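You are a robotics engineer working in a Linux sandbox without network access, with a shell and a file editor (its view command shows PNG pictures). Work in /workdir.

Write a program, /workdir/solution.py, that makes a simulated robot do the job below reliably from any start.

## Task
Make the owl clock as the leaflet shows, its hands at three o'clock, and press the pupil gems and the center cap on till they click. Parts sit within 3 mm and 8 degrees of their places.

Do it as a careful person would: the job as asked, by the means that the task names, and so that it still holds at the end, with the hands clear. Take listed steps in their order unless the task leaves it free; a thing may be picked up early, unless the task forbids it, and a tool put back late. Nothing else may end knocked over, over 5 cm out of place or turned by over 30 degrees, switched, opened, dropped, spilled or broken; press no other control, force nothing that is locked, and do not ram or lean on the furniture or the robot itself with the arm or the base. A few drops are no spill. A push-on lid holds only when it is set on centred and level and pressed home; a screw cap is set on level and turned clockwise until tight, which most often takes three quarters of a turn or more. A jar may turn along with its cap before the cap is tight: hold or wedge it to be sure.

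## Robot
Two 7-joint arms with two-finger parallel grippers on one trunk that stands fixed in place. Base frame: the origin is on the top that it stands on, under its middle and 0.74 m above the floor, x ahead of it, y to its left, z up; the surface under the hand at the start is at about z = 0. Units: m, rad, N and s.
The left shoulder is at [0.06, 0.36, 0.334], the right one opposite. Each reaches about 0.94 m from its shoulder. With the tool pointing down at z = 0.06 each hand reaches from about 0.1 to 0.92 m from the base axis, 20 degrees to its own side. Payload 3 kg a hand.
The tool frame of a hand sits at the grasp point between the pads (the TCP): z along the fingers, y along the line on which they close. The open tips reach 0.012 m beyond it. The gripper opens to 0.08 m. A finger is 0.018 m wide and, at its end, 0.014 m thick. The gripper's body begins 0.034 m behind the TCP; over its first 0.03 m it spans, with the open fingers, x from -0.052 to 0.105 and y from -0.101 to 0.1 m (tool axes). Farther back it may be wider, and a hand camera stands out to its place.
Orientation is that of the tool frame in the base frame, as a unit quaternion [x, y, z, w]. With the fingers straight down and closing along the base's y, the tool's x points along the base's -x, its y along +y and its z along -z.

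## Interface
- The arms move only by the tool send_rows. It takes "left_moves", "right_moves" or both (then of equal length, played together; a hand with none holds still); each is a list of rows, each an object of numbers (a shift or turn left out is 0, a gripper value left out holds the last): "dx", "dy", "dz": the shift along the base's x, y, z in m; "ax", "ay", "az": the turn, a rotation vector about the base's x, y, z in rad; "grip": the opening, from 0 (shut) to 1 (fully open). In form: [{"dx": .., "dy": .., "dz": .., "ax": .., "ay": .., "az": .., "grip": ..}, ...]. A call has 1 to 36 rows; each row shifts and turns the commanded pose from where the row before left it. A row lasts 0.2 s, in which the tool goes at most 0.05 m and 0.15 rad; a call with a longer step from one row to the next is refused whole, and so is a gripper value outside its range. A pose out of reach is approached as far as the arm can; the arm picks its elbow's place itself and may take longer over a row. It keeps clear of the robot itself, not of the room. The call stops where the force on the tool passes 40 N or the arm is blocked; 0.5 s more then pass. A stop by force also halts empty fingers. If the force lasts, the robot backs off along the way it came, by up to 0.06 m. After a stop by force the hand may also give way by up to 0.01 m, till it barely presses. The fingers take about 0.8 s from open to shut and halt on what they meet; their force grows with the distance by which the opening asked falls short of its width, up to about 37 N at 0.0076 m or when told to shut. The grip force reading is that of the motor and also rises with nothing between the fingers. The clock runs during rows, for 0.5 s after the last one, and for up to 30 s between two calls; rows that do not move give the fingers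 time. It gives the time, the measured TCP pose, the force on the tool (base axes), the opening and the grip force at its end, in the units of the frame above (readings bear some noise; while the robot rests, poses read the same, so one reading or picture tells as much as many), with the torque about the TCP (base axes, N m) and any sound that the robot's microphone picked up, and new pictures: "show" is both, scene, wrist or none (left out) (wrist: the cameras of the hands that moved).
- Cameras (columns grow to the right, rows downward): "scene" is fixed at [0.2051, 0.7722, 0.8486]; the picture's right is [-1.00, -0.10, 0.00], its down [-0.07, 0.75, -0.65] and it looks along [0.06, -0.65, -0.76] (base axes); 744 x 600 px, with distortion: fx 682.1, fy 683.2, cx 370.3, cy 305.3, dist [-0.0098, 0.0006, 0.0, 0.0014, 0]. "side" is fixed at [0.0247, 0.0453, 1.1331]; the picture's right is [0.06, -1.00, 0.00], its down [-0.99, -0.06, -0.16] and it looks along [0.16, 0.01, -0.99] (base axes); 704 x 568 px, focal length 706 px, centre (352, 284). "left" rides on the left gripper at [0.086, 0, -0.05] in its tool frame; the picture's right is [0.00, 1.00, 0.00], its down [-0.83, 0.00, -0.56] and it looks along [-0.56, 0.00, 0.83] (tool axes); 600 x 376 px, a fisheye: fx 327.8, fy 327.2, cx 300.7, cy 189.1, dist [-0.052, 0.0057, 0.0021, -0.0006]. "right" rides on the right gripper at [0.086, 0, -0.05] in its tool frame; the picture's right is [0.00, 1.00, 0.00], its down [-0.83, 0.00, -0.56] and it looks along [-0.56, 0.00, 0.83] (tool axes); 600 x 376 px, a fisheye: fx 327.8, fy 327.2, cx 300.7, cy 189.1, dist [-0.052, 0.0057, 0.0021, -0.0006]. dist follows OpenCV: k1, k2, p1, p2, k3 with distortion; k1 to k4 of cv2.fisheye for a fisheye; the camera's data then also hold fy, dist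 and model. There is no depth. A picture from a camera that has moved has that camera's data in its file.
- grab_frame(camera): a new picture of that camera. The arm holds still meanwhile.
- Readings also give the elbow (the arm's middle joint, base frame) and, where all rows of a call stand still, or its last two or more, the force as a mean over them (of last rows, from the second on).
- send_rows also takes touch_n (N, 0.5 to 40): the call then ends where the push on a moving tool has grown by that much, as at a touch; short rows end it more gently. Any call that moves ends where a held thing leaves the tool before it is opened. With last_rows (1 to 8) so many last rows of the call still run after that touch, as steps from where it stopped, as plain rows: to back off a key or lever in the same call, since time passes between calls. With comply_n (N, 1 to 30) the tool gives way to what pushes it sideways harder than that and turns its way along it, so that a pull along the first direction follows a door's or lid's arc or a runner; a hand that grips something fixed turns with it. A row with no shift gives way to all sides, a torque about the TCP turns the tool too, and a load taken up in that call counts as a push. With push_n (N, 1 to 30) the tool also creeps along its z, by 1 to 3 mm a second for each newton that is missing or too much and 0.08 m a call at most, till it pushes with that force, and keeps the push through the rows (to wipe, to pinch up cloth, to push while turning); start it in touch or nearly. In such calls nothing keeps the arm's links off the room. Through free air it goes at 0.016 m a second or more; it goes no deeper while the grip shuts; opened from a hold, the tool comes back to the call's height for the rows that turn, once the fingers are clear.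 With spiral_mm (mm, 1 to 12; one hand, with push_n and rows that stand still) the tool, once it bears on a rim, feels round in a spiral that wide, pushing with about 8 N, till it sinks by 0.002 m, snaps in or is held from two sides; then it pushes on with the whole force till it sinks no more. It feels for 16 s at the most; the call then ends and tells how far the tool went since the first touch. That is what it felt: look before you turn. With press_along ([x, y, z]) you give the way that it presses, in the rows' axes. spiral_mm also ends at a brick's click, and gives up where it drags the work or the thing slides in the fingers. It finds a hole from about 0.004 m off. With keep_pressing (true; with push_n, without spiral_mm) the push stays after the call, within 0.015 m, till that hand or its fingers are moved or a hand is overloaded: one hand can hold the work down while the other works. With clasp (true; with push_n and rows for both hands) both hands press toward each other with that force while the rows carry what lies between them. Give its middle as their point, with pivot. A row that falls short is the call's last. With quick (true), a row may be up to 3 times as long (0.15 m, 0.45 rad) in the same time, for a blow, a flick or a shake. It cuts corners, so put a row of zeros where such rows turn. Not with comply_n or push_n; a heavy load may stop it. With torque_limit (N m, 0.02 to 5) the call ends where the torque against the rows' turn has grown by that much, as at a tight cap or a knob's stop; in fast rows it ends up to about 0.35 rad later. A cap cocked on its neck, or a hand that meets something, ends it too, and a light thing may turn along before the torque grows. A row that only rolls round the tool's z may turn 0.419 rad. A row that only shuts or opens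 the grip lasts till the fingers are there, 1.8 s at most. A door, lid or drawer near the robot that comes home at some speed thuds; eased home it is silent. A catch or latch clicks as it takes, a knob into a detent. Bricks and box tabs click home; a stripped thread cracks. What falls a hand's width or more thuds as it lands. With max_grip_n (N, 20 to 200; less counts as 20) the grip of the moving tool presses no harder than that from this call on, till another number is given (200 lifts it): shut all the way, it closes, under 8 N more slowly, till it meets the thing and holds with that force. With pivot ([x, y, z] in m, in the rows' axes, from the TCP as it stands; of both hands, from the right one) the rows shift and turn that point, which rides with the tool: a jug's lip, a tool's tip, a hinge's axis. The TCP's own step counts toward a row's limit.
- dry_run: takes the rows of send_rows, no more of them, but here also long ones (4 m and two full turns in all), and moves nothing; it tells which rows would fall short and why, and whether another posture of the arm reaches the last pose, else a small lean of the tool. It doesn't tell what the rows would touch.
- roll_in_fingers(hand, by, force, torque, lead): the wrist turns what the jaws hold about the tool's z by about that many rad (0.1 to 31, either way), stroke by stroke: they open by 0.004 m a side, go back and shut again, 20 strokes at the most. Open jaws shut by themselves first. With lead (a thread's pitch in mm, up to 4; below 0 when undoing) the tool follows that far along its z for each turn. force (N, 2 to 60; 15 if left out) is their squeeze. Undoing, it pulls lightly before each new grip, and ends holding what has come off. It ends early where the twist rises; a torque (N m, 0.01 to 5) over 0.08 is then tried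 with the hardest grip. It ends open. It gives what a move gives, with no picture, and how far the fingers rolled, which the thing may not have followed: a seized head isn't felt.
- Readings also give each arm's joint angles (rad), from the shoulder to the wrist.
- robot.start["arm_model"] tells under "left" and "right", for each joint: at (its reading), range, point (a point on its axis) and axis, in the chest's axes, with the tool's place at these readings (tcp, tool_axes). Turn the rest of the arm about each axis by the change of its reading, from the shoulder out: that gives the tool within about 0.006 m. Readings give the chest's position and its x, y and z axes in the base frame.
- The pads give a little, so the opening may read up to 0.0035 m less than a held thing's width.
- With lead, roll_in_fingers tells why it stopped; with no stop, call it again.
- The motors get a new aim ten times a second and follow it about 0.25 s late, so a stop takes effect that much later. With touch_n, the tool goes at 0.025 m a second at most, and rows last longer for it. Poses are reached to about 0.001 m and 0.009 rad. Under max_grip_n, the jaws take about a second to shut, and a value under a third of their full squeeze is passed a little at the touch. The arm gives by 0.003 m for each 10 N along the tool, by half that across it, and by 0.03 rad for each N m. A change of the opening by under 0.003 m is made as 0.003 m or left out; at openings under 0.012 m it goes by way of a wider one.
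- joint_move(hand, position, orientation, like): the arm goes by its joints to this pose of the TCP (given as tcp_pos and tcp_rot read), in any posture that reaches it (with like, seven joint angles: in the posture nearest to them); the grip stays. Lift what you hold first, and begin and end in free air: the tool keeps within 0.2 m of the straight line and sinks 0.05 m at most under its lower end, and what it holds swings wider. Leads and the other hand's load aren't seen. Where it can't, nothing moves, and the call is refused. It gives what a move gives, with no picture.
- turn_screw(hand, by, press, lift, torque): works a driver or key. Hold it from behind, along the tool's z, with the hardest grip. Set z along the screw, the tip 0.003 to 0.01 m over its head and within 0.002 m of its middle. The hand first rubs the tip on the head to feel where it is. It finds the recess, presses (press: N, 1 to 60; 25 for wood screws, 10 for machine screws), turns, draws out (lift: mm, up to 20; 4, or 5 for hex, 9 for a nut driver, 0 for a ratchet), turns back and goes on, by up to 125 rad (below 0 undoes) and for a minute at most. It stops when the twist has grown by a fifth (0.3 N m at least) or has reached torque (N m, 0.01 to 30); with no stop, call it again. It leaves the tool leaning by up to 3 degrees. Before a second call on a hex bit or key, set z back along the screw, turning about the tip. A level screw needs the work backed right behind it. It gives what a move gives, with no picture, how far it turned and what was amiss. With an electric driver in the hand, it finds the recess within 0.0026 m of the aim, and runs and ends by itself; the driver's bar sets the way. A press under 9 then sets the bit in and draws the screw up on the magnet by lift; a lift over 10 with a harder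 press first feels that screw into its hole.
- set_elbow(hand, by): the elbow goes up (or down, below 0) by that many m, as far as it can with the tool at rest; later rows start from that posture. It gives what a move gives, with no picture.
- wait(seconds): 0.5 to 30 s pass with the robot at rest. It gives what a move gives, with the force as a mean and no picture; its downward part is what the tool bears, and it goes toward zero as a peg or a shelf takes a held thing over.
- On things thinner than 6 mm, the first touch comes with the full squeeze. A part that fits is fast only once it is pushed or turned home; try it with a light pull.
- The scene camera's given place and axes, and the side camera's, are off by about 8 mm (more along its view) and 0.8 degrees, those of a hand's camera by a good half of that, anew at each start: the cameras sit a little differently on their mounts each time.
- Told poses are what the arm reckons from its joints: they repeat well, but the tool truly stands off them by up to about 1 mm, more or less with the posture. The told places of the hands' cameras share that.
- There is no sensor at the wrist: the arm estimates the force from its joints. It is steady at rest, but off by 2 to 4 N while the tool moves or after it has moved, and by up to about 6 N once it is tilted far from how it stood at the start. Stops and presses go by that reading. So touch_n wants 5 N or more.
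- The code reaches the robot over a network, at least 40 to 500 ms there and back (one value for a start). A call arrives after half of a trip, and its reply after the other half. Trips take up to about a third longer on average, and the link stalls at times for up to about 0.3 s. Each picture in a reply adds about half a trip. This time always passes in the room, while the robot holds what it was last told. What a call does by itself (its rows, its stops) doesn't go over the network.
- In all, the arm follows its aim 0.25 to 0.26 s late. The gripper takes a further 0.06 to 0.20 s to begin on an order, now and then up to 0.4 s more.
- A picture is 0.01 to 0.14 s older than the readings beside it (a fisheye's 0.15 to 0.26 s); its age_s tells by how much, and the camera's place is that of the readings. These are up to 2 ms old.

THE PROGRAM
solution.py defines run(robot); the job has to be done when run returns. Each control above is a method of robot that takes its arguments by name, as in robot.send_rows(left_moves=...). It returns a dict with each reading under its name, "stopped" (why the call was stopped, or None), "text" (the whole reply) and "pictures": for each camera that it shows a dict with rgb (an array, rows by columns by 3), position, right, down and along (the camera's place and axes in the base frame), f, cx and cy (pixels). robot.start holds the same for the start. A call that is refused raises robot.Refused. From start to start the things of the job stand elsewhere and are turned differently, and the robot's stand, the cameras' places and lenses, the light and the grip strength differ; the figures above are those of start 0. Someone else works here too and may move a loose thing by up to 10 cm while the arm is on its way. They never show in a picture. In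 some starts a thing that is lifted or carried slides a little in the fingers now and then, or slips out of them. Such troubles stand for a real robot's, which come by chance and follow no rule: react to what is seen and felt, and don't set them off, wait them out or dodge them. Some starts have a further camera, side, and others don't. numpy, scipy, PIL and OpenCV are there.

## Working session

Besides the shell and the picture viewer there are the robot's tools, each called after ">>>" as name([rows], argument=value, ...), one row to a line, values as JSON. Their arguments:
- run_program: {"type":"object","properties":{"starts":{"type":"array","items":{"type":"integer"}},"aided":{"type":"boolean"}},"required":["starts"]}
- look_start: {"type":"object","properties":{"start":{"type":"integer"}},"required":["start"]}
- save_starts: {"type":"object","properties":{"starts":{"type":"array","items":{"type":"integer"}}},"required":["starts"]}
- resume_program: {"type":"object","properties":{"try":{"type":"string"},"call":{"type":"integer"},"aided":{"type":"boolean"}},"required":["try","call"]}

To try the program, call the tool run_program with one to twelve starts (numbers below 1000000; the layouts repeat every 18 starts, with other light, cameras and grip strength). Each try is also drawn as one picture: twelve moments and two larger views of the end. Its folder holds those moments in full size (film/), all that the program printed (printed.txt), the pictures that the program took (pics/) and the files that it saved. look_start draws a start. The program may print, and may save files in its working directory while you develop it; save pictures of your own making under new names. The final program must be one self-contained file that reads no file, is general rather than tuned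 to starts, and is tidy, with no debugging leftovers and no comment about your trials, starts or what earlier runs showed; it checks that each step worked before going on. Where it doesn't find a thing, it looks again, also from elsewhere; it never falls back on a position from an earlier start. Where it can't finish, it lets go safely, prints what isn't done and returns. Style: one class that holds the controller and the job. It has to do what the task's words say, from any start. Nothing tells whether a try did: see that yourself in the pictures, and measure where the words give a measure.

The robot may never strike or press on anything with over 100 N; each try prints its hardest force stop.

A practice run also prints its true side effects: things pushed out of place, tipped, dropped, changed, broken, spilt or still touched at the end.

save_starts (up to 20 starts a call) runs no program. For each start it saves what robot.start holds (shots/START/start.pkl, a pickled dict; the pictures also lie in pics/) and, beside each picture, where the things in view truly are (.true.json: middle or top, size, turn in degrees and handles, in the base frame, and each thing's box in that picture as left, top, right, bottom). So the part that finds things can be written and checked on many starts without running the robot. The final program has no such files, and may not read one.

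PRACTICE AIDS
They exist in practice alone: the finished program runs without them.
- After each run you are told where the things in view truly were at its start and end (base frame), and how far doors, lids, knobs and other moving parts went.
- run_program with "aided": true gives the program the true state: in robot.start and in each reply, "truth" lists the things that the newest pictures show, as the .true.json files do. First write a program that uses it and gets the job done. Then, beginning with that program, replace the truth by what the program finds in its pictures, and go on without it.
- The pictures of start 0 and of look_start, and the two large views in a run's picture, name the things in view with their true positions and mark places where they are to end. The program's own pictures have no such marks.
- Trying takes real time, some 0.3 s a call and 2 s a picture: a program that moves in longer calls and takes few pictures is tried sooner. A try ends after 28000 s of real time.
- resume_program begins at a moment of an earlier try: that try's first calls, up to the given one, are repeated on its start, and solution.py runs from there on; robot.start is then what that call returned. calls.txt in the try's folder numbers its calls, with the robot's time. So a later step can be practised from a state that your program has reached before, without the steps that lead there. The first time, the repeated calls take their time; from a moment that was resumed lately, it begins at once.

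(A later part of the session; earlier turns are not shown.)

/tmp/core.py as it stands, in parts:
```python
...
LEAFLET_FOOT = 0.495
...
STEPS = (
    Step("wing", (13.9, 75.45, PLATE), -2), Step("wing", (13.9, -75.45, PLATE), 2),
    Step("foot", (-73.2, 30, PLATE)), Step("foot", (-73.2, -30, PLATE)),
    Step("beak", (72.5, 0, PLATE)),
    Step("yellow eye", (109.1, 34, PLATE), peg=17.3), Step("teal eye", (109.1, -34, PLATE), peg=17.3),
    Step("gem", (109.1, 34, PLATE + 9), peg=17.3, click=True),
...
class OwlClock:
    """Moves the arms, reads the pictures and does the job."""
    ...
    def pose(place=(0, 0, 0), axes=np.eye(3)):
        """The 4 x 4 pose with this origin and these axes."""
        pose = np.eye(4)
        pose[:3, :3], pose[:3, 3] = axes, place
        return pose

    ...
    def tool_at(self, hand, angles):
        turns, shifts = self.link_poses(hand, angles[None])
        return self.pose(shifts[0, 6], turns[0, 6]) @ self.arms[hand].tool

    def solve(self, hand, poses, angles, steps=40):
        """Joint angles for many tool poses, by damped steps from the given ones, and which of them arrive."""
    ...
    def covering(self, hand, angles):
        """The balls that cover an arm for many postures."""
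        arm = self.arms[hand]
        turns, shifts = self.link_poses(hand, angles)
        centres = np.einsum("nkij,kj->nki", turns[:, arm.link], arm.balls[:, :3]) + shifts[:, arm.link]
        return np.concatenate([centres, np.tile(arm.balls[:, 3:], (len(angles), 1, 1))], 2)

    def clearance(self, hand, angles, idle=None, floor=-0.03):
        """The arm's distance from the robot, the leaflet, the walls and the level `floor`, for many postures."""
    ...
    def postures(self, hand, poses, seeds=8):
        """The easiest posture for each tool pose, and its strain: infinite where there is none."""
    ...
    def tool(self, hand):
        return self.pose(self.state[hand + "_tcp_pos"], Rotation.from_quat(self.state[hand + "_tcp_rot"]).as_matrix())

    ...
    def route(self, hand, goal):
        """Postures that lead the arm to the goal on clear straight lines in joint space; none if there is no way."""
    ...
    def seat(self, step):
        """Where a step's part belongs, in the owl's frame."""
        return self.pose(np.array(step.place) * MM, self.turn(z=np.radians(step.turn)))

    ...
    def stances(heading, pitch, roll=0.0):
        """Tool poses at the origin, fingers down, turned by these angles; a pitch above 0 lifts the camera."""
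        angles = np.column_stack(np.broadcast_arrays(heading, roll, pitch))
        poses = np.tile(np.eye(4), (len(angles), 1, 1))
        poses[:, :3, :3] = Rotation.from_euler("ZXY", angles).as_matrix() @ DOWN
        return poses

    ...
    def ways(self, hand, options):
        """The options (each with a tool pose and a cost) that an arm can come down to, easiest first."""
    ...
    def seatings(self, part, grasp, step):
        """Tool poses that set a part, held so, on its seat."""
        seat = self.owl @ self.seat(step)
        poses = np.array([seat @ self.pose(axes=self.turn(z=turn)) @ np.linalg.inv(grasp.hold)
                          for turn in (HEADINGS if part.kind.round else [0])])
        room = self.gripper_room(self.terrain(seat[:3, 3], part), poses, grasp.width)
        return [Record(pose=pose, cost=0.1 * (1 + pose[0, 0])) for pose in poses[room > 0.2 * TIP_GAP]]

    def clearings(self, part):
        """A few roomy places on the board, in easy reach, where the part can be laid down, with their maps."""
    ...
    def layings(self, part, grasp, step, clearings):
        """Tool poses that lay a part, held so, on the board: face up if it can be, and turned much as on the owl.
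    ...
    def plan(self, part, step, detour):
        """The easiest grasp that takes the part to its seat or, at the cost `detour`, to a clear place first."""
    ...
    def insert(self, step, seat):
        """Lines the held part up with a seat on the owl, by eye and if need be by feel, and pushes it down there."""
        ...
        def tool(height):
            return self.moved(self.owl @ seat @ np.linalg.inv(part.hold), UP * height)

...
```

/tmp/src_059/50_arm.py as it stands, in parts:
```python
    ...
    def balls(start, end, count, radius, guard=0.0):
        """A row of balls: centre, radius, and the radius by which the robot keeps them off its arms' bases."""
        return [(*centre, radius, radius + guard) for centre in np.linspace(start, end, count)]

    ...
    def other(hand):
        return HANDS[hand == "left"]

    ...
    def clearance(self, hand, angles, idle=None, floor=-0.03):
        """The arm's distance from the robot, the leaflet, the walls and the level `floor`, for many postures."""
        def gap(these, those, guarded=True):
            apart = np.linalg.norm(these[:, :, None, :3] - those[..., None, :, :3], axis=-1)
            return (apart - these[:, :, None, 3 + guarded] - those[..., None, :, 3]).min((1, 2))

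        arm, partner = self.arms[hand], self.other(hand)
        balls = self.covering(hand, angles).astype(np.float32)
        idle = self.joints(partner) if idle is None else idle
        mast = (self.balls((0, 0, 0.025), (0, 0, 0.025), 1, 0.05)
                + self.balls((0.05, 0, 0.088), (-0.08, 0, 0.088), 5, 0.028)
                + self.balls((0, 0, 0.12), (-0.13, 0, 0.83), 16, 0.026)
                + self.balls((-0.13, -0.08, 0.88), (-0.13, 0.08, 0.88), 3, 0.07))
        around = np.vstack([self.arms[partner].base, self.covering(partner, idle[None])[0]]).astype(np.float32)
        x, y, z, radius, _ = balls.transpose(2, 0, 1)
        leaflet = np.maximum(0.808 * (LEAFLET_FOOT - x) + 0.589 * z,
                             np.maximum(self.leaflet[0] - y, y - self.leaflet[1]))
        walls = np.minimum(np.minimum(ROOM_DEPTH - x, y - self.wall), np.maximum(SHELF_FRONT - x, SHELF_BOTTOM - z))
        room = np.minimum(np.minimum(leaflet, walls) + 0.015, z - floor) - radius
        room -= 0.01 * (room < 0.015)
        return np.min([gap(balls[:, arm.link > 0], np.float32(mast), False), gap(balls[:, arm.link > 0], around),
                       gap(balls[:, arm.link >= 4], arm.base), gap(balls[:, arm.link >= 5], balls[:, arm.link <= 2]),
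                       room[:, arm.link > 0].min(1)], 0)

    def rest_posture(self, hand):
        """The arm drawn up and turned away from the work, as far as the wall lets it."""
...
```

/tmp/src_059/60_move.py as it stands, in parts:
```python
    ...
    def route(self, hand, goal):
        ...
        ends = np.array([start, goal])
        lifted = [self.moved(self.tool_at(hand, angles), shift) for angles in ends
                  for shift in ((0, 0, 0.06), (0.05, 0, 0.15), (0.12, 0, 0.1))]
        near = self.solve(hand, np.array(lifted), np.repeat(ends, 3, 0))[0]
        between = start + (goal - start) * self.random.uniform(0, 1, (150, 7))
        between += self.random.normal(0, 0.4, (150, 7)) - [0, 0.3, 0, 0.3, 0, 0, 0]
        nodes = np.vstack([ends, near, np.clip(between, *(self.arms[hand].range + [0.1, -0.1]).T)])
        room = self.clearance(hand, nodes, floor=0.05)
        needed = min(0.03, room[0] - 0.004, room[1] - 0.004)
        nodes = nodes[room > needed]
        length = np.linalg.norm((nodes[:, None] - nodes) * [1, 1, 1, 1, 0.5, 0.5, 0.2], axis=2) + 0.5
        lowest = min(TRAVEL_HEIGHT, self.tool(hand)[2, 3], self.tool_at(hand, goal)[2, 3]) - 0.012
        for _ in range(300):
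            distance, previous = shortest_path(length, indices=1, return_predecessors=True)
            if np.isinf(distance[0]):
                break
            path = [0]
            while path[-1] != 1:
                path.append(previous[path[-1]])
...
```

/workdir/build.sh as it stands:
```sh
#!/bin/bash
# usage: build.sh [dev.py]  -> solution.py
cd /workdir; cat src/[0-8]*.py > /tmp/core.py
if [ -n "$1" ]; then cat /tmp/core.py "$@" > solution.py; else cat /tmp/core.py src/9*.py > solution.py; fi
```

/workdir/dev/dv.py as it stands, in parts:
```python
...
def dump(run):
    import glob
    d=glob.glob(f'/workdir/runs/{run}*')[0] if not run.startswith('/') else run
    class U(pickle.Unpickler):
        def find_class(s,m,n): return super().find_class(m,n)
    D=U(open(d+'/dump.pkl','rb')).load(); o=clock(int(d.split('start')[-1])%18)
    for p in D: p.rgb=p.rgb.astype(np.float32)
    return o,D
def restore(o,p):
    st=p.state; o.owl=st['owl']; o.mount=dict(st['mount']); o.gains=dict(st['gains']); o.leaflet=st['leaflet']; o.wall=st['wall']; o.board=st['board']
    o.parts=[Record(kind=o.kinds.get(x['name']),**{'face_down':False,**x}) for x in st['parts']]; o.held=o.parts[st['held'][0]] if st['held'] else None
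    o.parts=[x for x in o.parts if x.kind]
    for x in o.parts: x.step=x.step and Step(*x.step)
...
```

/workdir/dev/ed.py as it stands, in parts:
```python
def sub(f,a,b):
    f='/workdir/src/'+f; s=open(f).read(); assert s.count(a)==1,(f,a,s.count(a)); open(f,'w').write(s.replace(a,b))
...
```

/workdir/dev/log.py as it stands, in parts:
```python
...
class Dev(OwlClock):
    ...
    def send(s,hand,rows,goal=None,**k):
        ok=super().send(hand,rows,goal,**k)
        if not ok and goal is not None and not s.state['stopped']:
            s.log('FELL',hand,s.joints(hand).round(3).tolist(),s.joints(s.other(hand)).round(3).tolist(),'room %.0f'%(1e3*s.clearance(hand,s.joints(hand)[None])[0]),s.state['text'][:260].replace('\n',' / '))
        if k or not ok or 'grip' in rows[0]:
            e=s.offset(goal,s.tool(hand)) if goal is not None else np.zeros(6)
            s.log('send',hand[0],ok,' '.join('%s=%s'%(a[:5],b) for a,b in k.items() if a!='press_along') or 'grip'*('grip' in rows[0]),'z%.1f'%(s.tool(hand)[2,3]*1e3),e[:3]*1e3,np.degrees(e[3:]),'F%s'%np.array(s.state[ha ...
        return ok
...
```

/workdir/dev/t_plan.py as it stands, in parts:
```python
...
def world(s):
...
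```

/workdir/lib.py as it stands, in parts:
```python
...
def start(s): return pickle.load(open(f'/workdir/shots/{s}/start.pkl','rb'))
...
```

```bash
cd /workdir && cat > /tmp/a.py <<'E'
import sys; sys.path.insert(0,'/workdir/dev')
from dv import *
o,D=dump('059_start245')
p=D[37]; restore(o,p)
o.state=dict(o.state); o.state['right_joint angles']=[-1.133,-0.562,0.737,2.599,-0.051,1.14,-1.525]
T=p.tool.copy(); T[:3,3]=[0.35,0.235,0.149]
print(p.tool[:3,3], D[38].tool[:3,3])
T[:2,3]=p.tool[:2,3]
q,ok=o.solve('left',T[None],np.array([[-0.42, 1.31, 1.45, 2.42, -1.48, 2.55, -3.14]]))
print(q,ok,o.clearance('left',q,floor=0.05),o.clearance('left',q))
o.state['left_joint angles']=q[0].tolist()
G=o.stances(np.radians([-45.]),np.array([0.15])); G[:,:3,3]=[.388,.235,.134]; print(G[0,:3,2])
g,st=o.postures('left',G); print(g,st,o.clearance('left',g,floor=0.05))
for t in range(6):
    path=o.route('left',g[0]); 
    if not path: print('none'); continue
    nodes=[q[0]]+path
    line=np.vstack([np.linspace(a,b,30) for a,b in zip(nodes,nodes[1:])])
    tips=np.array([o.tool_at('left',a)[:3,3] for a in line])
    print(len(path),tips[:,0].max(),o.clearance('left',line,floor=0.05).min(),o.clearance('left',line).min())
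E
python3 /tmp/a.py
```

```text
[0.39 0.27 0.16] [0.41 0.24 0.13]
[[-1.97  0.31  2.81  2.99 -2.81  0.55 -3.6 ]] [False] [0.05] [0.06]
[-0.11  0.11 -0.99]
[[ 0.31 -0.11  0.07  2.79 -0.09  0.61 -0.33]] [0.01] [0.09]
2 0.4493051266253687 0.03778259456157684 0.05574242025613785
2 0.41704174230592633 0.047565583139657974 0.05824660509824753
2 0.4121118949528323 0.03826911747455597 0.04347365349531174
2 0.5191179851616148 0.047565583139657974 0.06083381921052933
2 0.5756008699632685 0.047565583139657974 0.05524422541260719
2 0.38799999999999985 0.03125496208667755 0.037066079676151276
```

```bash
cd /workdir && cp solution.py /tmp/prod.py && cat > solution.py <<'E'
def run(robot):
    s=robot.start
    for k in ('left_tcp_pos','left_tcp_rot','left_joint angles','right_joint angles'): print(k,s[k])
E
```

```text
(no output)
```

>>> resume_program(try="059_start245", call=169)

```text
start 245: the program ran to its end; ended at 275 s after 0 calls; force stops 0; side effects: none; picture: runs/061_start245/film.png
truly, at the start (base frame, m): owl clock body middle [0.325, -0.02, 0.036], turned -90.0 degrees; owl wing middle [0.294, 0.278, 0.014], turned 23.0 degrees; yellow eye disc middle [0.4, -0.195, 0.014], turned -90.0 degrees; owl foot middle [0.074, 0.162, 0.005], turned -37.0 degrees; owl wing middle [0.36, -0.325, 0.014], turned 68.0 degrees; teal eye disc middle [0.403, 0.125, 0.014], turned -87.0 degrees; owl foot middle [0.257, 0.186, 0.014], turned -146.0 degrees; owl beak middle [0.46, -0.188, 0.014], turned -92.0 degrees; hour hand middle [0.219, -0.15, 0.014], turned -177.0 degrees; minute hand middle [0.189, -0.25, 0.014], turned -43.0 degrees; pupil gem middle [0.31, 0.125, 0.016], turned -90.0 degrees; pupil gem middle [0.31, 0.18, 0.016],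 turned -90.0 degrees; center cap middle [0.328, -0.192, 0.016], turned -141.0 degrees; owl clock leaflet middle [0.595, -0.02, 0.133], turned -90.0 degrees
truly, at the end (base frame, m): owl clock body middle [0.324, -0.021, 0.036], turned -90.0 degrees; owl wing middle [0.299, 0.055, 0.039], turned -92.0 degrees; yellow eye disc middle [0.4, -0.195, 0.014], turned -90.0 degrees; owl foot middle [0.074, 0.162, 0.005], turned -37.0 degrees; owl wing middle [0.351, 0.237, 0.025], turned -1.0 degrees; teal eye disc middle [0.403, 0.125, 0.014], turned -87.0 degrees; owl foot middle [0.257, 0.186, 0.014], turned -146.0 degrees; owl beak middle [0.46, -0.188, 0.014], turned -92.0 degrees; hour hand middle [0.209, -0.168, 0.014], turned 171.0 degrees; minute hand middle [0.189, -0.25, 0.014], turned -43.0 degrees; pupil gem middle [0.31, 0.125, 0.016], turned -90.0 degrees; pupil gem middle [0.31, 0.18, 0.016], turned -90.0 degrees; center cap middle [0.328, -0.192, 0.016], turned -141.0 degrees; beige project board middle [0.325, -0.02, 0.005], turned -90.0 degrees; owl clock leaflet middle [0.595, -0.02, 0.133], turned -90.0 degrees
left_tcp_pos [0.3891, 0.2672, 0.1489]
left_tcp_rot [0.573, 0.573, -0.414, 0.414]
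left_joint angles [-1.613, 0.485, 1.302, 2.759, 0.944, 0.946, -2.662]
right_joint angles [-1.133, -0.562, 0.737, 2.599, -0.051, 1.141, -1.525]
```

```bash
cd /workdir && ./build.sh
```

```text
(no output)
```

```bash
cd /workdir && cat > /tmp/a.py <<'E'
import sys; sys.path.insert(0,'/workdir/dev')
from dv import *
o,D=dump('059_start245')
p=D[37]; restore(o,p)
o.state=dict(o.state); o.state['right_joint angles']=[-1.133,-0.562,0.737,2.599,-0.051,1.14,-1.525]
q=np.array([[-1.613, 0.485, 1.302, 2.759, 0.944, 0.946, -2.662]])
print(o.tool_at('left',q[0])[:3,3],o.clearance('left',q,floor=0.05),o.clearance('left',q))
o.state['left_joint angles']=q[0].tolist()
G=o.stances(np.radians([-45.]),np.array([0.15])); G[:,:3,3]=[.388,.235,.134]; print(G[0,:3,2])
g,st=o.postures('left',G); print(g,st,o.clearance('left',g,floor=0.05))
def leaf(line):
    b=o.covering('left',line); x,y,z,r,_=b.transpose(2,0,1)
    return (np.maximum(0.808*(LEAFLET_FOOT-x)+0.589*z,y-0.19)-r).min(1)
line=np.linspace(q[0],g[0],13)
for a,l in zip(line,leaf(line)): print(a,o.tool_at('left',a)[:3,3],'%.3f'%l,o.clearance('left',a[None],floor=0.05))
for t in range(6):
    path=o.route('left',g[0]); 
    if not path: print('none'); continue
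    nodes=[q[0]]+path
    line=np.vstack([np.linspace(a,b,30) for a,b in zip(nodes,nodes[1:])])
    tips=np.array([o.tool_at('left',a)[:3,3] for a in line])
    print(len(path),tips[:,0].max(),o.clearance('left',line,floor=0.05).min(),o.clearance('left',line).min(),leaf(line).min())
E
python3 /tmp/a.py
```

```text
[0.39 0.27 0.15] [-0.] [0.07]
[-0.11  0.11 -0.99]
[[ 0.31 -0.11  0.07  2.79 -0.09  0.61 -0.33]] [0.01] [0.09]
[-1.61  0.48  1.3   2.76  0.94  0.95 -2.66] [0.39 0.27 0.15] 0.105 [-0.]
[-1.45  0.44  1.2   2.76  0.86  0.92 -2.47] [0.37 0.26 0.12] 0.093 [-0.02]
[-1.29  0.39  1.1   2.76  0.77  0.89 -2.27] [0.35 0.26 0.1 ] 0.088 [-0.03]
[-1.13  0.34  0.99  2.77  0.69  0.86 -2.08] [0.33 0.27 0.08] 0.089 [-0.03]
[-0.97  0.29  0.89  2.77  0.6   0.83 -1.88] [0.32 0.27 0.07] 0.094 [-0.02]
[-0.81  0.24  0.79  2.77  0.51  0.8  -1.69] [0.32 0.28 0.07] 0.100 [-0.02]
[-0.65  0.19  0.69  2.77  0.43  0.78 -1.5 ] [0.32 0.29 0.06] 0.106 [-0.02]
[-0.49  0.14  0.59  2.78  0.34  0.75 -1.3 ] [0.33 0.29 0.07] 0.108 [-0.01]
[-0.33  0.09  0.48  2.78  0.26  0.72 -1.11] [0.34 0.29 0.07] 0.106 [0.02]
[-0.17  0.04  0.38  2.78  0.17  0.69 -0.91] [0.35 0.28 0.09] 0.100 [0.04]
[-0.01 -0.01  0.28  2.78  0.08  0.66 -0.72] [0.37 0.27 0.1 ] 0.097 [0.06]
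[ 0.15 -0.06  0.18  2.79 -0.    0.63 -0.52] [0.38 0.26 0.12] 0.108 [0.09]
[ 0.31 -0.11  0.07  2.79 -0.09  0.61 -0.33] [0.39 0.24 0.13] 0.123 [0.09]
2 0.4551244552239091 -0.00428306519985199 0.01641153112053871 0.04046612539450773
2 0.5070517519788941 -0.003981391191482544 0.03394140616059303 0.09139246128145831
2 0.5690432148655393 -0.0071805140376091005 0.026159095913171768 0.10534777690301064
2 0.44846694251013786 -0.005582200586795807 0.03202335849404335 0.09373515800088691
2 0.47885499830292255 -0.006726237237453461 0.019596415907144546 0.04183626256654851
2 0.5447752993791479 -0.006489889919757843 0.02305649533867836 0.0400160554417354
```

```bash
cd /workdir && grep -n 'clearance(' src/*.py dev/log.py | cut -c1-170; cat src/80_plan.py; cat dev/t_plan.py
```

```text
src/50_arm.py:89:    def clearance(self, hand, angles, idle=None, floor=-0.03):
src/50_arm.py:126:        room = self.clearance(hand, angles, self.rest_posture(self.other(hand)))
src/60_move.py:49:        room = self.clearance(hand, nodes, floor=0.05)
src/60_move.py:65:                if self.clearance(hand, line, floor=0.05).min() < needed or height.min() < lowest:
dev/log.py:36:            s.log('FELL',hand,s.joints(hand).round(3).tolist(),s.joints(s.other(hand)).round(3).tolist(),'room %.0f'%(1e3*s.clearance(hand,s.joints(hand)[No

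    # ------------------------------------------------------------------ choosing a grasp

    def seat(self, step):
        """Where a step's part belongs, in the owl's frame."""
        return self.pose(np.array(step.place) * MM, self.turn(z=np.radians(step.turn)))

    @staticmethod
    def stances(heading, pitch, roll=0.0):
        """Tool poses at the origin, fingers down, turned by these angles; a pitch above 0 lifts the camera."""
        angles = np.column_stack(np.broadcast_arrays(heading, roll, pitch))
        poses = np.tile(np.eye(4), (len(angles), 1, 1))
        poses[:, :3, :3] = Rotation.from_euler("ZXY", angles).as_matrix() @ DOWN
        return poses

    def terrain(self, middle, but=None, cell=MM, half=0.18):
        """A map of the heights round a place, with all that is known but one part."""
        corner, shape = middle[:2] - half, (round(2 * half / cell),) * 2
        x, y = np.mgrid[:shape[0], :shape[1]] * cell + corner[:, None, None]
        heights = np.where((y > self.leaflet[0]) & (y < self.leaflet[1]),
                           np.maximum(x - LEAFLET_FOOT, 0) * LEAFLET_SLOPE, 0)
        things = [(solids, self.owl) for _, solids in (self.body[0], *self.body[-2:])]
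        things += [(part.kind.solids, part.pose) for part in self.parts if part is not but]
        for solids, pose in [(self.board.solids, self.board.pose), *things]:
            for solid in solids:
                top = self.placed(pose, solid)[:, 2].max()
                heights = np.maximum(heights, self.plan_view([solid], pose, cell, corner, shape) * top)
        return Record(corner=corner, cell=cell, heights=heights.astype(np.float32))

    @staticmethod
    def headroom(terrain, poses, points, margin):
        """For each pose, the least height of these points over all that lies within a margin of them."""
        size = 2 * round(margin / terrain.cell) + 1
        heights = cv2.dilate(terrain.heights, cv2.getStructuringElement(cv2.MORPH_ELLIPSE, (size, size)))
        points = points @ poses[:, :3, :3].transpose(0, 2, 1) + poses[:, None, :3, 3]
        cells = np.clip(np.round((points[..., :2] - terrain.corner) / terrain.cell).astype(int), 0, len(heights) - 1)
        return (points[..., 2] - heights[cells[..., 0], cells[..., 1]]).min(1)

    def gripper_room(self, terrain, poses, widths):
        """How far the gripper could sink from each pose, with its fingers round a part of that width."""
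        across = [-9, -4.5, 0, 4.5, 9]
        finger = np.vstack([self.lattice(across, [-3, 1, 5, 9, 12], [TIP / MM]),
                            self.lattice(across, [-3, 8, 18], [-10]),
                            self.lattice([-11, 0, 11], [0, 14, 27], [-32])]) * MM
        fingers = finger + (np.reshape(widths, (-1, 1, 1)) / 2 + JAW_GAP) * np.array([0, 1, 0])
        body = np.vstack([self.lattice(np.linspace(-32, 32, 5), np.linspace(-101, 101, 14), [-34]),
                          self.lattice([-52], [-40, -20, 0, 20, 40], [-55]),
                          self.lattice([72, 88, 105], [-20, 0, 20], [-36])]) * MM
        return np.minimum(self.headroom(terrain, poses, np.concatenate([fingers, fingers * [1, -1, 1]], 1), 2 * MM),
                          self.headroom(terrain, poses, body, 7 * MM) - 1.5 * MM)

    def grasps(self, part):
        """Ways to hold a part where it lies, cheapest first; an exact one is true enough to set it on its seat."""
        kind = part.kind
        walls = self.placed(part.pose, np.concatenate([kind.walls, kind.walls[:, ::-1]]))
        slides, lifts = np.array([0, 4, -4, 7, -7]) * MM, [0, MM, 2 * MM]
        levellings = [0] if part.flat else [0, 0.35, 0.7]
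        grip, pitch, slide, levelling, lift = self.lattice(range(len(walls)), PITCHES, slides, levellings, lifts).T
        walls = walls[grip.astype(int)]
        span = walls[:, 1, 0] - walls[:, 0, 0]
        widths = np.linalg.norm(span, axis=1)
        slant, heading = np.arcsin(np.clip(span[:, 2] / widths, -1, 1)), np.arctan2(-span[:, 0], span[:, 1])
        poses = self.stances(heading, pitch, slant * (1 - levelling))
        corner = np.c_[np.sign(pitch) * -PAD * np.minimum(np.abs(pitch) / 0.8, 1) + slide, 0 * pitch,
                       np.full(len(grip), TIP)]
        depth = np.maximum(WALL / 2 - TIP_GAP - PAD * np.abs(np.sin(pitch)) * (1 - np.abs(pitch)),
                           0.6 * WALL * np.sin(self.lean(part.pose)))
        poses[:, :3, 3] = walls.mean((1, 2)) - UP * depth[:, None] - np.einsum("nij,nj->ni", poses[:, :3, :3], corner)
        room = self.gripper_room(self.terrain(part.pose[:3, 3], part), poses, widths)
        poses[:, 2, 3] += np.maximum(0.8 * TIP_GAP - room, 0) + lift

        def local(points):
            return (points - poses[:, None, :3, 3]) @ poses[:, :3, :3]

        pad = local(walls.reshape(len(grip), -1, 3))
        held = ((np.abs(pad[..., 0]) < PAD) & (pad[..., 2] < TIP - MM)).reshape(len(grip), 2, -1).mean(2).min(1)
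        skin = np.abs(local(self.placed(part.pose, kind.skin)) - [0, 0, TIP - 0.03])
        fouled = ((skin[..., 0] < PAD + 1.2 * MM) & (skin[..., 2] < 0.0305)
                  & (skin[..., 1] > widths[:, None] / 2 + 3.5 * MM)).any(1)
        true = grip % len(kind.walls) < kind.true_grips
        costs = (1.5 * np.abs(pitch) + 150 * np.abs(slide) + 5 * np.maximum(0.7 - held, 0)
                 + np.abs(slant) * (1 + 4 * levelling) + 200 * lift + ~true)
        for bump in self.bumps:
            costs += 3 * ((np.linalg.norm(poses[:, :2, 3] - bump[:2, 3], axis=1) < 12 * MM)
                          & (np.abs(poses[:, :3, 1] @ bump[:3, 1]) > 0.85))
        costs[fouled | (held < 0.35) | (np.abs(slant) > 0.7)] = np.inf
        variants = len(levellings) * len(lifts)
        best = costs.reshape(-1, variants).argmin(1) + np.arange(0, len(grip), variants)
        best = best[np.argsort(costs[best])][:np.isfinite(costs[best]).sum()]
        exact = true & (np.abs(pitch) < 0.36) & (np.abs(slide) < 5 * MM) & (part.flat and not part.face_down)
        lying = [self.moved(part.pose, 0, -slant[k] * levelling[k] * self.turn(z=heading[k])[:, 0]) for k in best]
        return [Record(pose=poses[k], width=widths[k], cost=costs[k], exact=exact[k],
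                       hold=np.linalg.inv(poses[k]) @ pose) for k, pose in zip(best, lying)]

    def way_out(self, part, tool):
        """The least level shift after which a held part can rise without catching under the owl or what is on it."""
        shifts = np.vstack([self.solid(self.circle(far, count=16), 0) for far in (0, 3, 6, 10, 15, 22, 30, 42, 56)])
        terrain = self.terrain(part.pose[:3, 3], part)
        poses, tools = (np.array([self.moved(pose, shift) for shift in shifts]) for pose in (part.pose, tool))
        room = self.headroom(terrain, poses, part.kind.skin, 3.5 * MM)
        caught = (part.pose[2, 3] - room > DIAL_TOP - 4 * MM) & (part.pose[2, 3] < DIAL_TOP - WALL)
        fouled = self.gripper_room(terrain, tools, part.width) < -3 * MM
        costs = np.linalg.norm(shifts, axis=1) + caught + 0.03 * ((room < -2 * MM) | fouled)
        return shifts[costs.argmin()] * caught[0]

    @staticmethod
    def retreat(pose):
        """The way back from a tool pose, per unit of height: up between the jaws, and backward too if it lies low."""
        way = UP - pose[:3, 1] * pose[2, 1] - 0.45 * pose[:3, 2] * [1, 1, 0] * (pose[2, 2] > -0.75)
        return way / way[2]

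    def ways(self, hand, options):
        """The options (each with a tool pose and a cost) that an arm can come down to, easiest first."""
        if not options:
            return []
        poses = np.array([option.pose for option in options])
        low, strain = self.postures(hand, poses)
        poses[:, :3, 3] += [self.retreat(pose) * max(0.06, TRAVEL_HEIGHT - pose[2, 3]) for pose in poses]
        high, arrived = self.solve(hand, poses, low, 15)
        strain = np.where(arrived, np.maximum(strain, self.strain(hand, high)), np.inf)
        ways = [Record(**vars(option), hand=hand, above=high[k],
                       total=option.cost + strain[k] + self.setbacks(hand, option.pose))
                for k, option in enumerate(options) if strain[k] < CRAMPED]
        return sorted(ways, key=lambda way: way.total)

    def seatings(self, part, grasp, step):
        """Tool poses that set a part, held so, on its seat."""
        seat = self.owl @ self.seat(step)
        poses = np.array([seat @ self.pose(axes=self.turn(z=turn)) @ np.linalg.inv(grasp.hold)
                          for turn in (HEADINGS if part.kind.round else [0])])
        room = self.gripper_room(self.terrain(seat[:3, 3], part), poses, grasp.width)
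        return [Record(pose=pose, cost=0.1 * (1 + pose[0, 0])) for pose in poses[room > 0.2 * TIP_GAP]]

    def clearings(self, part):
        """A few roomy places on the board, in easy reach, where the part can be laid down, with their maps."""
        terrain = self.terrain(self.board.pose[:3, 3], part, 4 * MM, 0.36)
        bare = np.abs(terrain.heights - self.board.pose[2, 3]) < MM
        room = cv2.distanceTransform(bare.astype(np.uint8), cv2.DIST_L2, 5) * 4 * MM
        x, y = np.mgrid[:len(room), :len(room)] * 4 * MM + terrain.corner[:, None, None]
        reach = np.linalg.norm(part.kind.skin, axis=1).max()
        worth, places = np.minimum(room, reach + 0.035) - 0.15 * np.abs(x - 0.33) - 0.04 * np.abs(y), []
        for bump in self.bumps:
            worth -= np.maximum(0.08 - np.hypot(x - bump[0, 3], y - bump[1, 3]), 0)
        for _ in range(2):
            at = np.unravel_index(worth.argmax(), worth.shape)
            places.append(np.array([x[at], y[at], self.board.pose[2, 3]]))
            worth[np.hypot(x - x[at], y - y[at]) < 0.08] = -1
        return [(place, self.terrain(place, part)) for place in places]

    def layings(self, part, grasp, step, clearings):
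        """Tool poses that lay a part, held so, on the board: face up if it can be, and turned much as on the owl.

        Of a part that lies the wrong way up, a small one is first laid on its side, and a flat one is let go on edge,
        to tip over.
        """
        heading, pitch, roll = self.lattice(HEADINGS, PITCHES + TIPPING_PITCHES, [0, -0.45, 0.45]).T
        poses = self.stances(heading, pitch, roll)
        lying = poses @ grasp.hold
        lean = np.arccos(np.clip(lying[:, 2, 2] * (-1 if part.face_down else 1), -1, 1))
        turned = np.arctan2(lying[:, 1, 0], lying[:, 0, 0]) - self.heading(self.owl @ self.seat(step))
        askew = np.arccos(np.cos(turned)) * (not part.kind.round)
        lowest = (part.kind.skin @ lying[:, 2, :3].T).min(0) + lying[:, 2, 3]
        on_edge = lying[:, 2] @ [0, 0, WALL / 2, 1] - lowest > 13 * MM
        costs = 3 * lean + np.where(on_edge, 40 * np.clip(lean - 1.1, 0, 0.8), 8 * (lean > 0.85) + 24 * (lean > 1.8))
        costs += 0.3 * np.abs(pitch) + 3 * np.abs(roll) + 0.2 * askew + 0.1 * (1 + poses[:, 0, 0])
        chosen = np.argsort(costs)[:160]
        poses, costs = poses[chosen], costs[chosen]
        margins = np.where(pitch[chosen] < PITCHES[0], 3 * MM, 0.3 * TIP_GAP)
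        options = []
        for place, terrain in clearings:
            poses[:, :3, 3] = place - np.c_[lying[:, :2, 3], lowest][chosen]
            drop = -np.minimum(self.gripper_room(terrain, poses, grasp.width) - margins,
                               self.headroom(terrain, poses @ grasp.hold, part.kind.skin, 8 * MM))
            options += [Record(pose=self.moved(poses[k], UP * drop[k]), cost=costs[k] + 200 * drop[k])
                        for k in np.flatnonzero(drop < 0.08)]
        return sorted(options, key=lambda option: option.cost)[:16]

    def plan(self, part, step, detour):
        """The easiest grasp that takes the part to its seat or, at the cost `detour`, to a clear place first."""
        def effort(pick, final):
            return pick.total + 0.3 * (pick.hand != self.active) + detour * (not final)

        grasps, places, best, least = self.grasps(part), self.clearings(part), None, np.inf
        for batch in (grasps[first:first + 24] for first in range(0, len(grasps), 24)):
            picks = [way for hand in HANDS if batch[0].cost < least for way in self.ways(hand, batch)]
            for pick in sorted(picks, key=lambda pick: effort(pick, pick.exact))[:8]:
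                for final in (True, False) if pick.exact else (False,):
                    if effort(pick, final) + 0.15 < least:
                        options = self.seatings(part, pick, step) if final else self.layings(part, pick, step, places)
                        totals = [way.total for way in self.ways(pick.hand, options)]
                        cost = effort(pick, final) + min(totals, default=np.inf)
                        if cost < least:
                            best, least = Record(**vars(pick), final=final), cost
        return best

    def setbacks(self, hand, pose):
        """An added cost for poses like those that this arm failed to reach, and a smaller one for others there."""
        offsets = [self.offset(failed, pose) for arm, failed in self.failures if arm == hand]
        alike = sum(np.linalg.norm(offset * [1, 1, 1, 0.15, 0.15, 0.15]) < 0.04 for offset in offsets)
        return 3 * alike + 0.5 * sum(np.linalg.norm(offset[:3]) < 0.02 for offset in offsets)
from shape_parts import *
import time
NM={'wing':'owl wing','foot':'owl foot','beak':'owl beak','yellow eye':'yellow eye disc','teal eye':'teal eye disc','gem':'pupil gem','hour hand':'hour hand','minute hand':'minute hand','cap':'center cap'}
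MN={v:k for k,v in NM.items()}
def world(s):
    o=clock(s); T=truth(s); b=np.array([t for t in T if 'body' in t['name']][0]['centre']); lf=[t for t in T if 'leaflet' in t['name']][0]['centre']
    o.owl=o.pose([b[0]-0.035,b[1],0.034]); o.board=Record(solids=[o.solid(o.box(-160,160,-330,330),0)],pose=o.pose([*b[:2],0.009])); o.wall=b[1]-0.71; o.leaflet=lf[1]+np.array([-.22,.22])
    for t in T:
        if t['name'] not in MN: continue
        k=o.kinds[MN[t['name']]]; X=tpose(o,t); X[2,3]=0.009*(t["centre"][2]>0.01)
        if t['tilt']>1:
            c=np.array(t['centre']); v=np.vstack(k.solids); m=(v.min(0)+v.max(0))/2; a=np.radians(t['tilt']); Z=o.turn(z=np.radians(t['yaw']+90))
            if t['tilt']>80: R=o.turn(z=np.radians(t['yaw']+180))@o.turn(y=0.15)@o.turn(x=-a if s==1 else a)
            else: R=(o.turn(y=-a) if c[0]<0.17 else o.turn(x=-a*np.sign(c[1]-b[1])))@Z
            X=o.pose(c-R@m,R); X[2,3]-=o.placed(X,v)[:,2].min()
        o.parts.append(Record(name=MN[t['name']],kind=k,pose=X,flat=t["tilt"]<=1,face_down=False,step=None))
    return o
if __name__=='__main__':
  for s in map(int,sys.argv[1:]):
    o=world(s); out=''; t0=time.time()
    for step in STEPS:
        goal=o.owl@o.seat(step); part=min([p for p in o.parts if p.name==step[0] and not p.step],key=lambda p:np.linalg.norm(p.pose[:3,3]-goal[:3,3]))
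        out+=' '+step[0][:4]+':'
        for n in range(3):
            p=o.plan(part,step,2+2*n)
            if p is None: out+='NONE(%d)'%len(o.grasps(part)); break
            o.active=p.hand; out+=p.hand[0]+('' if p.final else 's')+('%.1f'%p.total if p.total>1 else '')
            if p.final: break
            X=o.ways(p.hand,o.layings(part,p,step,o.clearings(part)))[0].pose@p.hold
            if o.lean(X)<0.9: part.pose=o.pose([*X[:2,3],0.009],o.turn(z=o.heading(X))); part.flat=True; out+='>'
            else: part.pose=X; out+='(side)>'
        part.pose=goal; part.step=step
    print(s,'%.0fs'%(time.time()-t0),out,flush=True)
```

```bash
cd /workdir && cat > /tmp/e.py <<'E'
import sys; sys.path.insert(0,'/workdir/dev')
from ed import *
sub('50_arm.py','''"""The arm's distance from the robot, the leaflet, the walls and the level `floor`, for many postures."""''',
'''"""The arm's three distances, for many postures: from the robot, the leaflet or walls, and the level `floor`."""''')
sub('50_arm.py','''        room = np.minimum(np.minimum(leaflet, walls) + 0.015, z - floor) - radius
        room -= 0.01 * (room < 0.015)
        return np.min([gap(balls[:, arm.link > 0], np.float32(mast), False), gap(balls[:, arm.link > 0], around),
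                       gap(balls[:, arm.link >= 4], arm.base), gap(balls[:, arm.link >= 5], balls[:, arm.link <= 2]),
                       room[:, arm.link > 0].min(1)], 0)
''','''        room = (np.array([np.minimum(leaflet, walls) + 0.015, z - floor]) - radius)[..., arm.link > 0].min(2)
        room -= 0.01 * (room < 0.015)
        robot = np.min([gap(balls[:, arm.link > 0], np.float32(mast), False), gap(balls[:, arm.link > 0], around),
                        gap(balls[:, arm.link >= 4], arm.base), gap(balls[:, arm.link >= 5], balls[:, arm.link <= 2])], 0)
        return np.c_[robot, room.T]
''')
sub('50_arm.py','self.rest_posture(self.other(hand)))\n','self.rest_posture(self.other(hand))).min(1)\n')
sub('60_move.py','''        needed = min(0.03, room[0] - 0.004, room[1] - 0.004)
        nodes = nodes[room > needed]
''','''        needed = np.minimum([0.03, 0.04, 0.03], room[:2].min(0) - 0.004)
        nodes = nodes[(room > needed).all(1)]
''')
sub('60_move.py','self.clearance(hand, line, floor=0.05).min() < needed or','(self.clearance(hand, line, floor=0.05) < needed).any() or')
E
python3 /tmp/e.py; sed -i "s/\[None\])\[0\]),s.state\['text'\]/[None]).min()),s.state['text']/" dev/log.py; awk 'length>120{print FILENAME": "FNR" "length}' src/*.py
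cat > /tmp/a.py <<'E'
import sys,time; sys.path.insert(0,'/workdir/dev')
from t_plan import *
import importlib.util,os
os.system('cat /tmp/src_059/[0-8]*.py > /tmp/old.py'); import old
res={'old':[],'new':[]}
for s in map(int,sys.argv[1:]):
    o=world(s); r=R(); r.start=start(s); q=old.OwlClock(r); q.leaflet=o.leaflet; q.wall=o.wall
    pairs=[]
    for step in STEPS:
        goal=o.owl@o.seat(step); part=min([p for p in o.parts if p.name==step[0] and not p.step],key=lambda p:np.linalg.norm(p.pose[:3,3]-goal[:3,3]))
        p=o.plan(part,step,2)
        if p is not None:
            w=o.ways(p.hand,o.seatings(part,p,step) if p.final else o.layings(part,p,step,o.clearings(part)))[0]
            pairs+=[(p.hand,p.above,w.above),(p.hand,o.rest_posture(p.hand),p.above)]
            if step.name=='wing':
                part.face_down=True; p=o.plan(part,step,2)
                if p is not None:
                    w=o.ways(p.hand,o.layings(part,p,step,o.clearings(part)))[0]
                    pairs+=[(p.hand,p.above,w.above),(p.hand,w.above,p.above)]
                part.face_down=False
        part.pose=goal; part.step=step
    for hand,a,b in pairs:
        for nm,c in (('old',q),('new',o)):
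            c.state=dict(c.state); c.state[hand+'_joint angles']=a; c.state[o.other(hand)+'_joint angles']=o.rest_posture(o.other(hand))
            T=o.tool_at(hand,a); c.state[hand+'_tcp_pos']=T[:3,3]; c.state[hand+'_tcp_rot']=Rotation.from_matrix(T[:3,:3]).as_quat()
            t=time.time(); path=c.route(hand,b) or c.route(hand,b); t=time.time()-t
            if path:
                nodes=[a]+path; line=np.vstack([np.linspace(x,y,30) for x,y in zip(nodes,nodes[1:])])
                o.state=c.state
                res[nm].append([1,len(path),t,*o.clearance(hand,line,floor=0.05).min(0)])
            else: res[nm].append([0,0,t,1,1,1]); print(s,nm,'none',hand,T[:3,3],o.tool_at(hand,b)[:3,3],o.clearance(hand,np.array([a,b]),floor=0.05).ravel())
for nm,v in res.items():
    v=np.array(v); print(nm,len(v),v[:,:3].mean(0),v[:,2].max(),np.sort(v[:,3:],0)[:6].T*1e3)
E
timeout 560 python3 /tmp/a.py 1 5 9 11 12 15
```

```text
src/50_arm.py: 110 122
9 new none left [0.19 0.7  0.35] [ 0.09 -0.1   0.12] [0.12 0.11 0.3  0.05 0.06 0.1 ]
12 new none left [0.36 0.46 0.12] [ 0.27 -0.03  0.16] [0.2  0.04 0.08 0.09 0.2  0.02]
old 166 [1.   1.36 0.06] 1.8094654083251953 [[16.71 16.71 22.29 22.29 23.06 23.76]
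 [15.04 18.99 19.51 20.07 21.31 23.43]
 [-0.84 -0.84  0.36  0.36  0.4   0.4 ]]
new 166 [0.99 1.46 0.13] 4.6169352531433105 [[22.29 22.29 23.06 23.76 25.53 28.66]
 [38.19 38.81 38.95 39.91 40.35 40.4 ]
 [-0.84 -0.84  0.36  0.36  0.4   0.4 ]]
```

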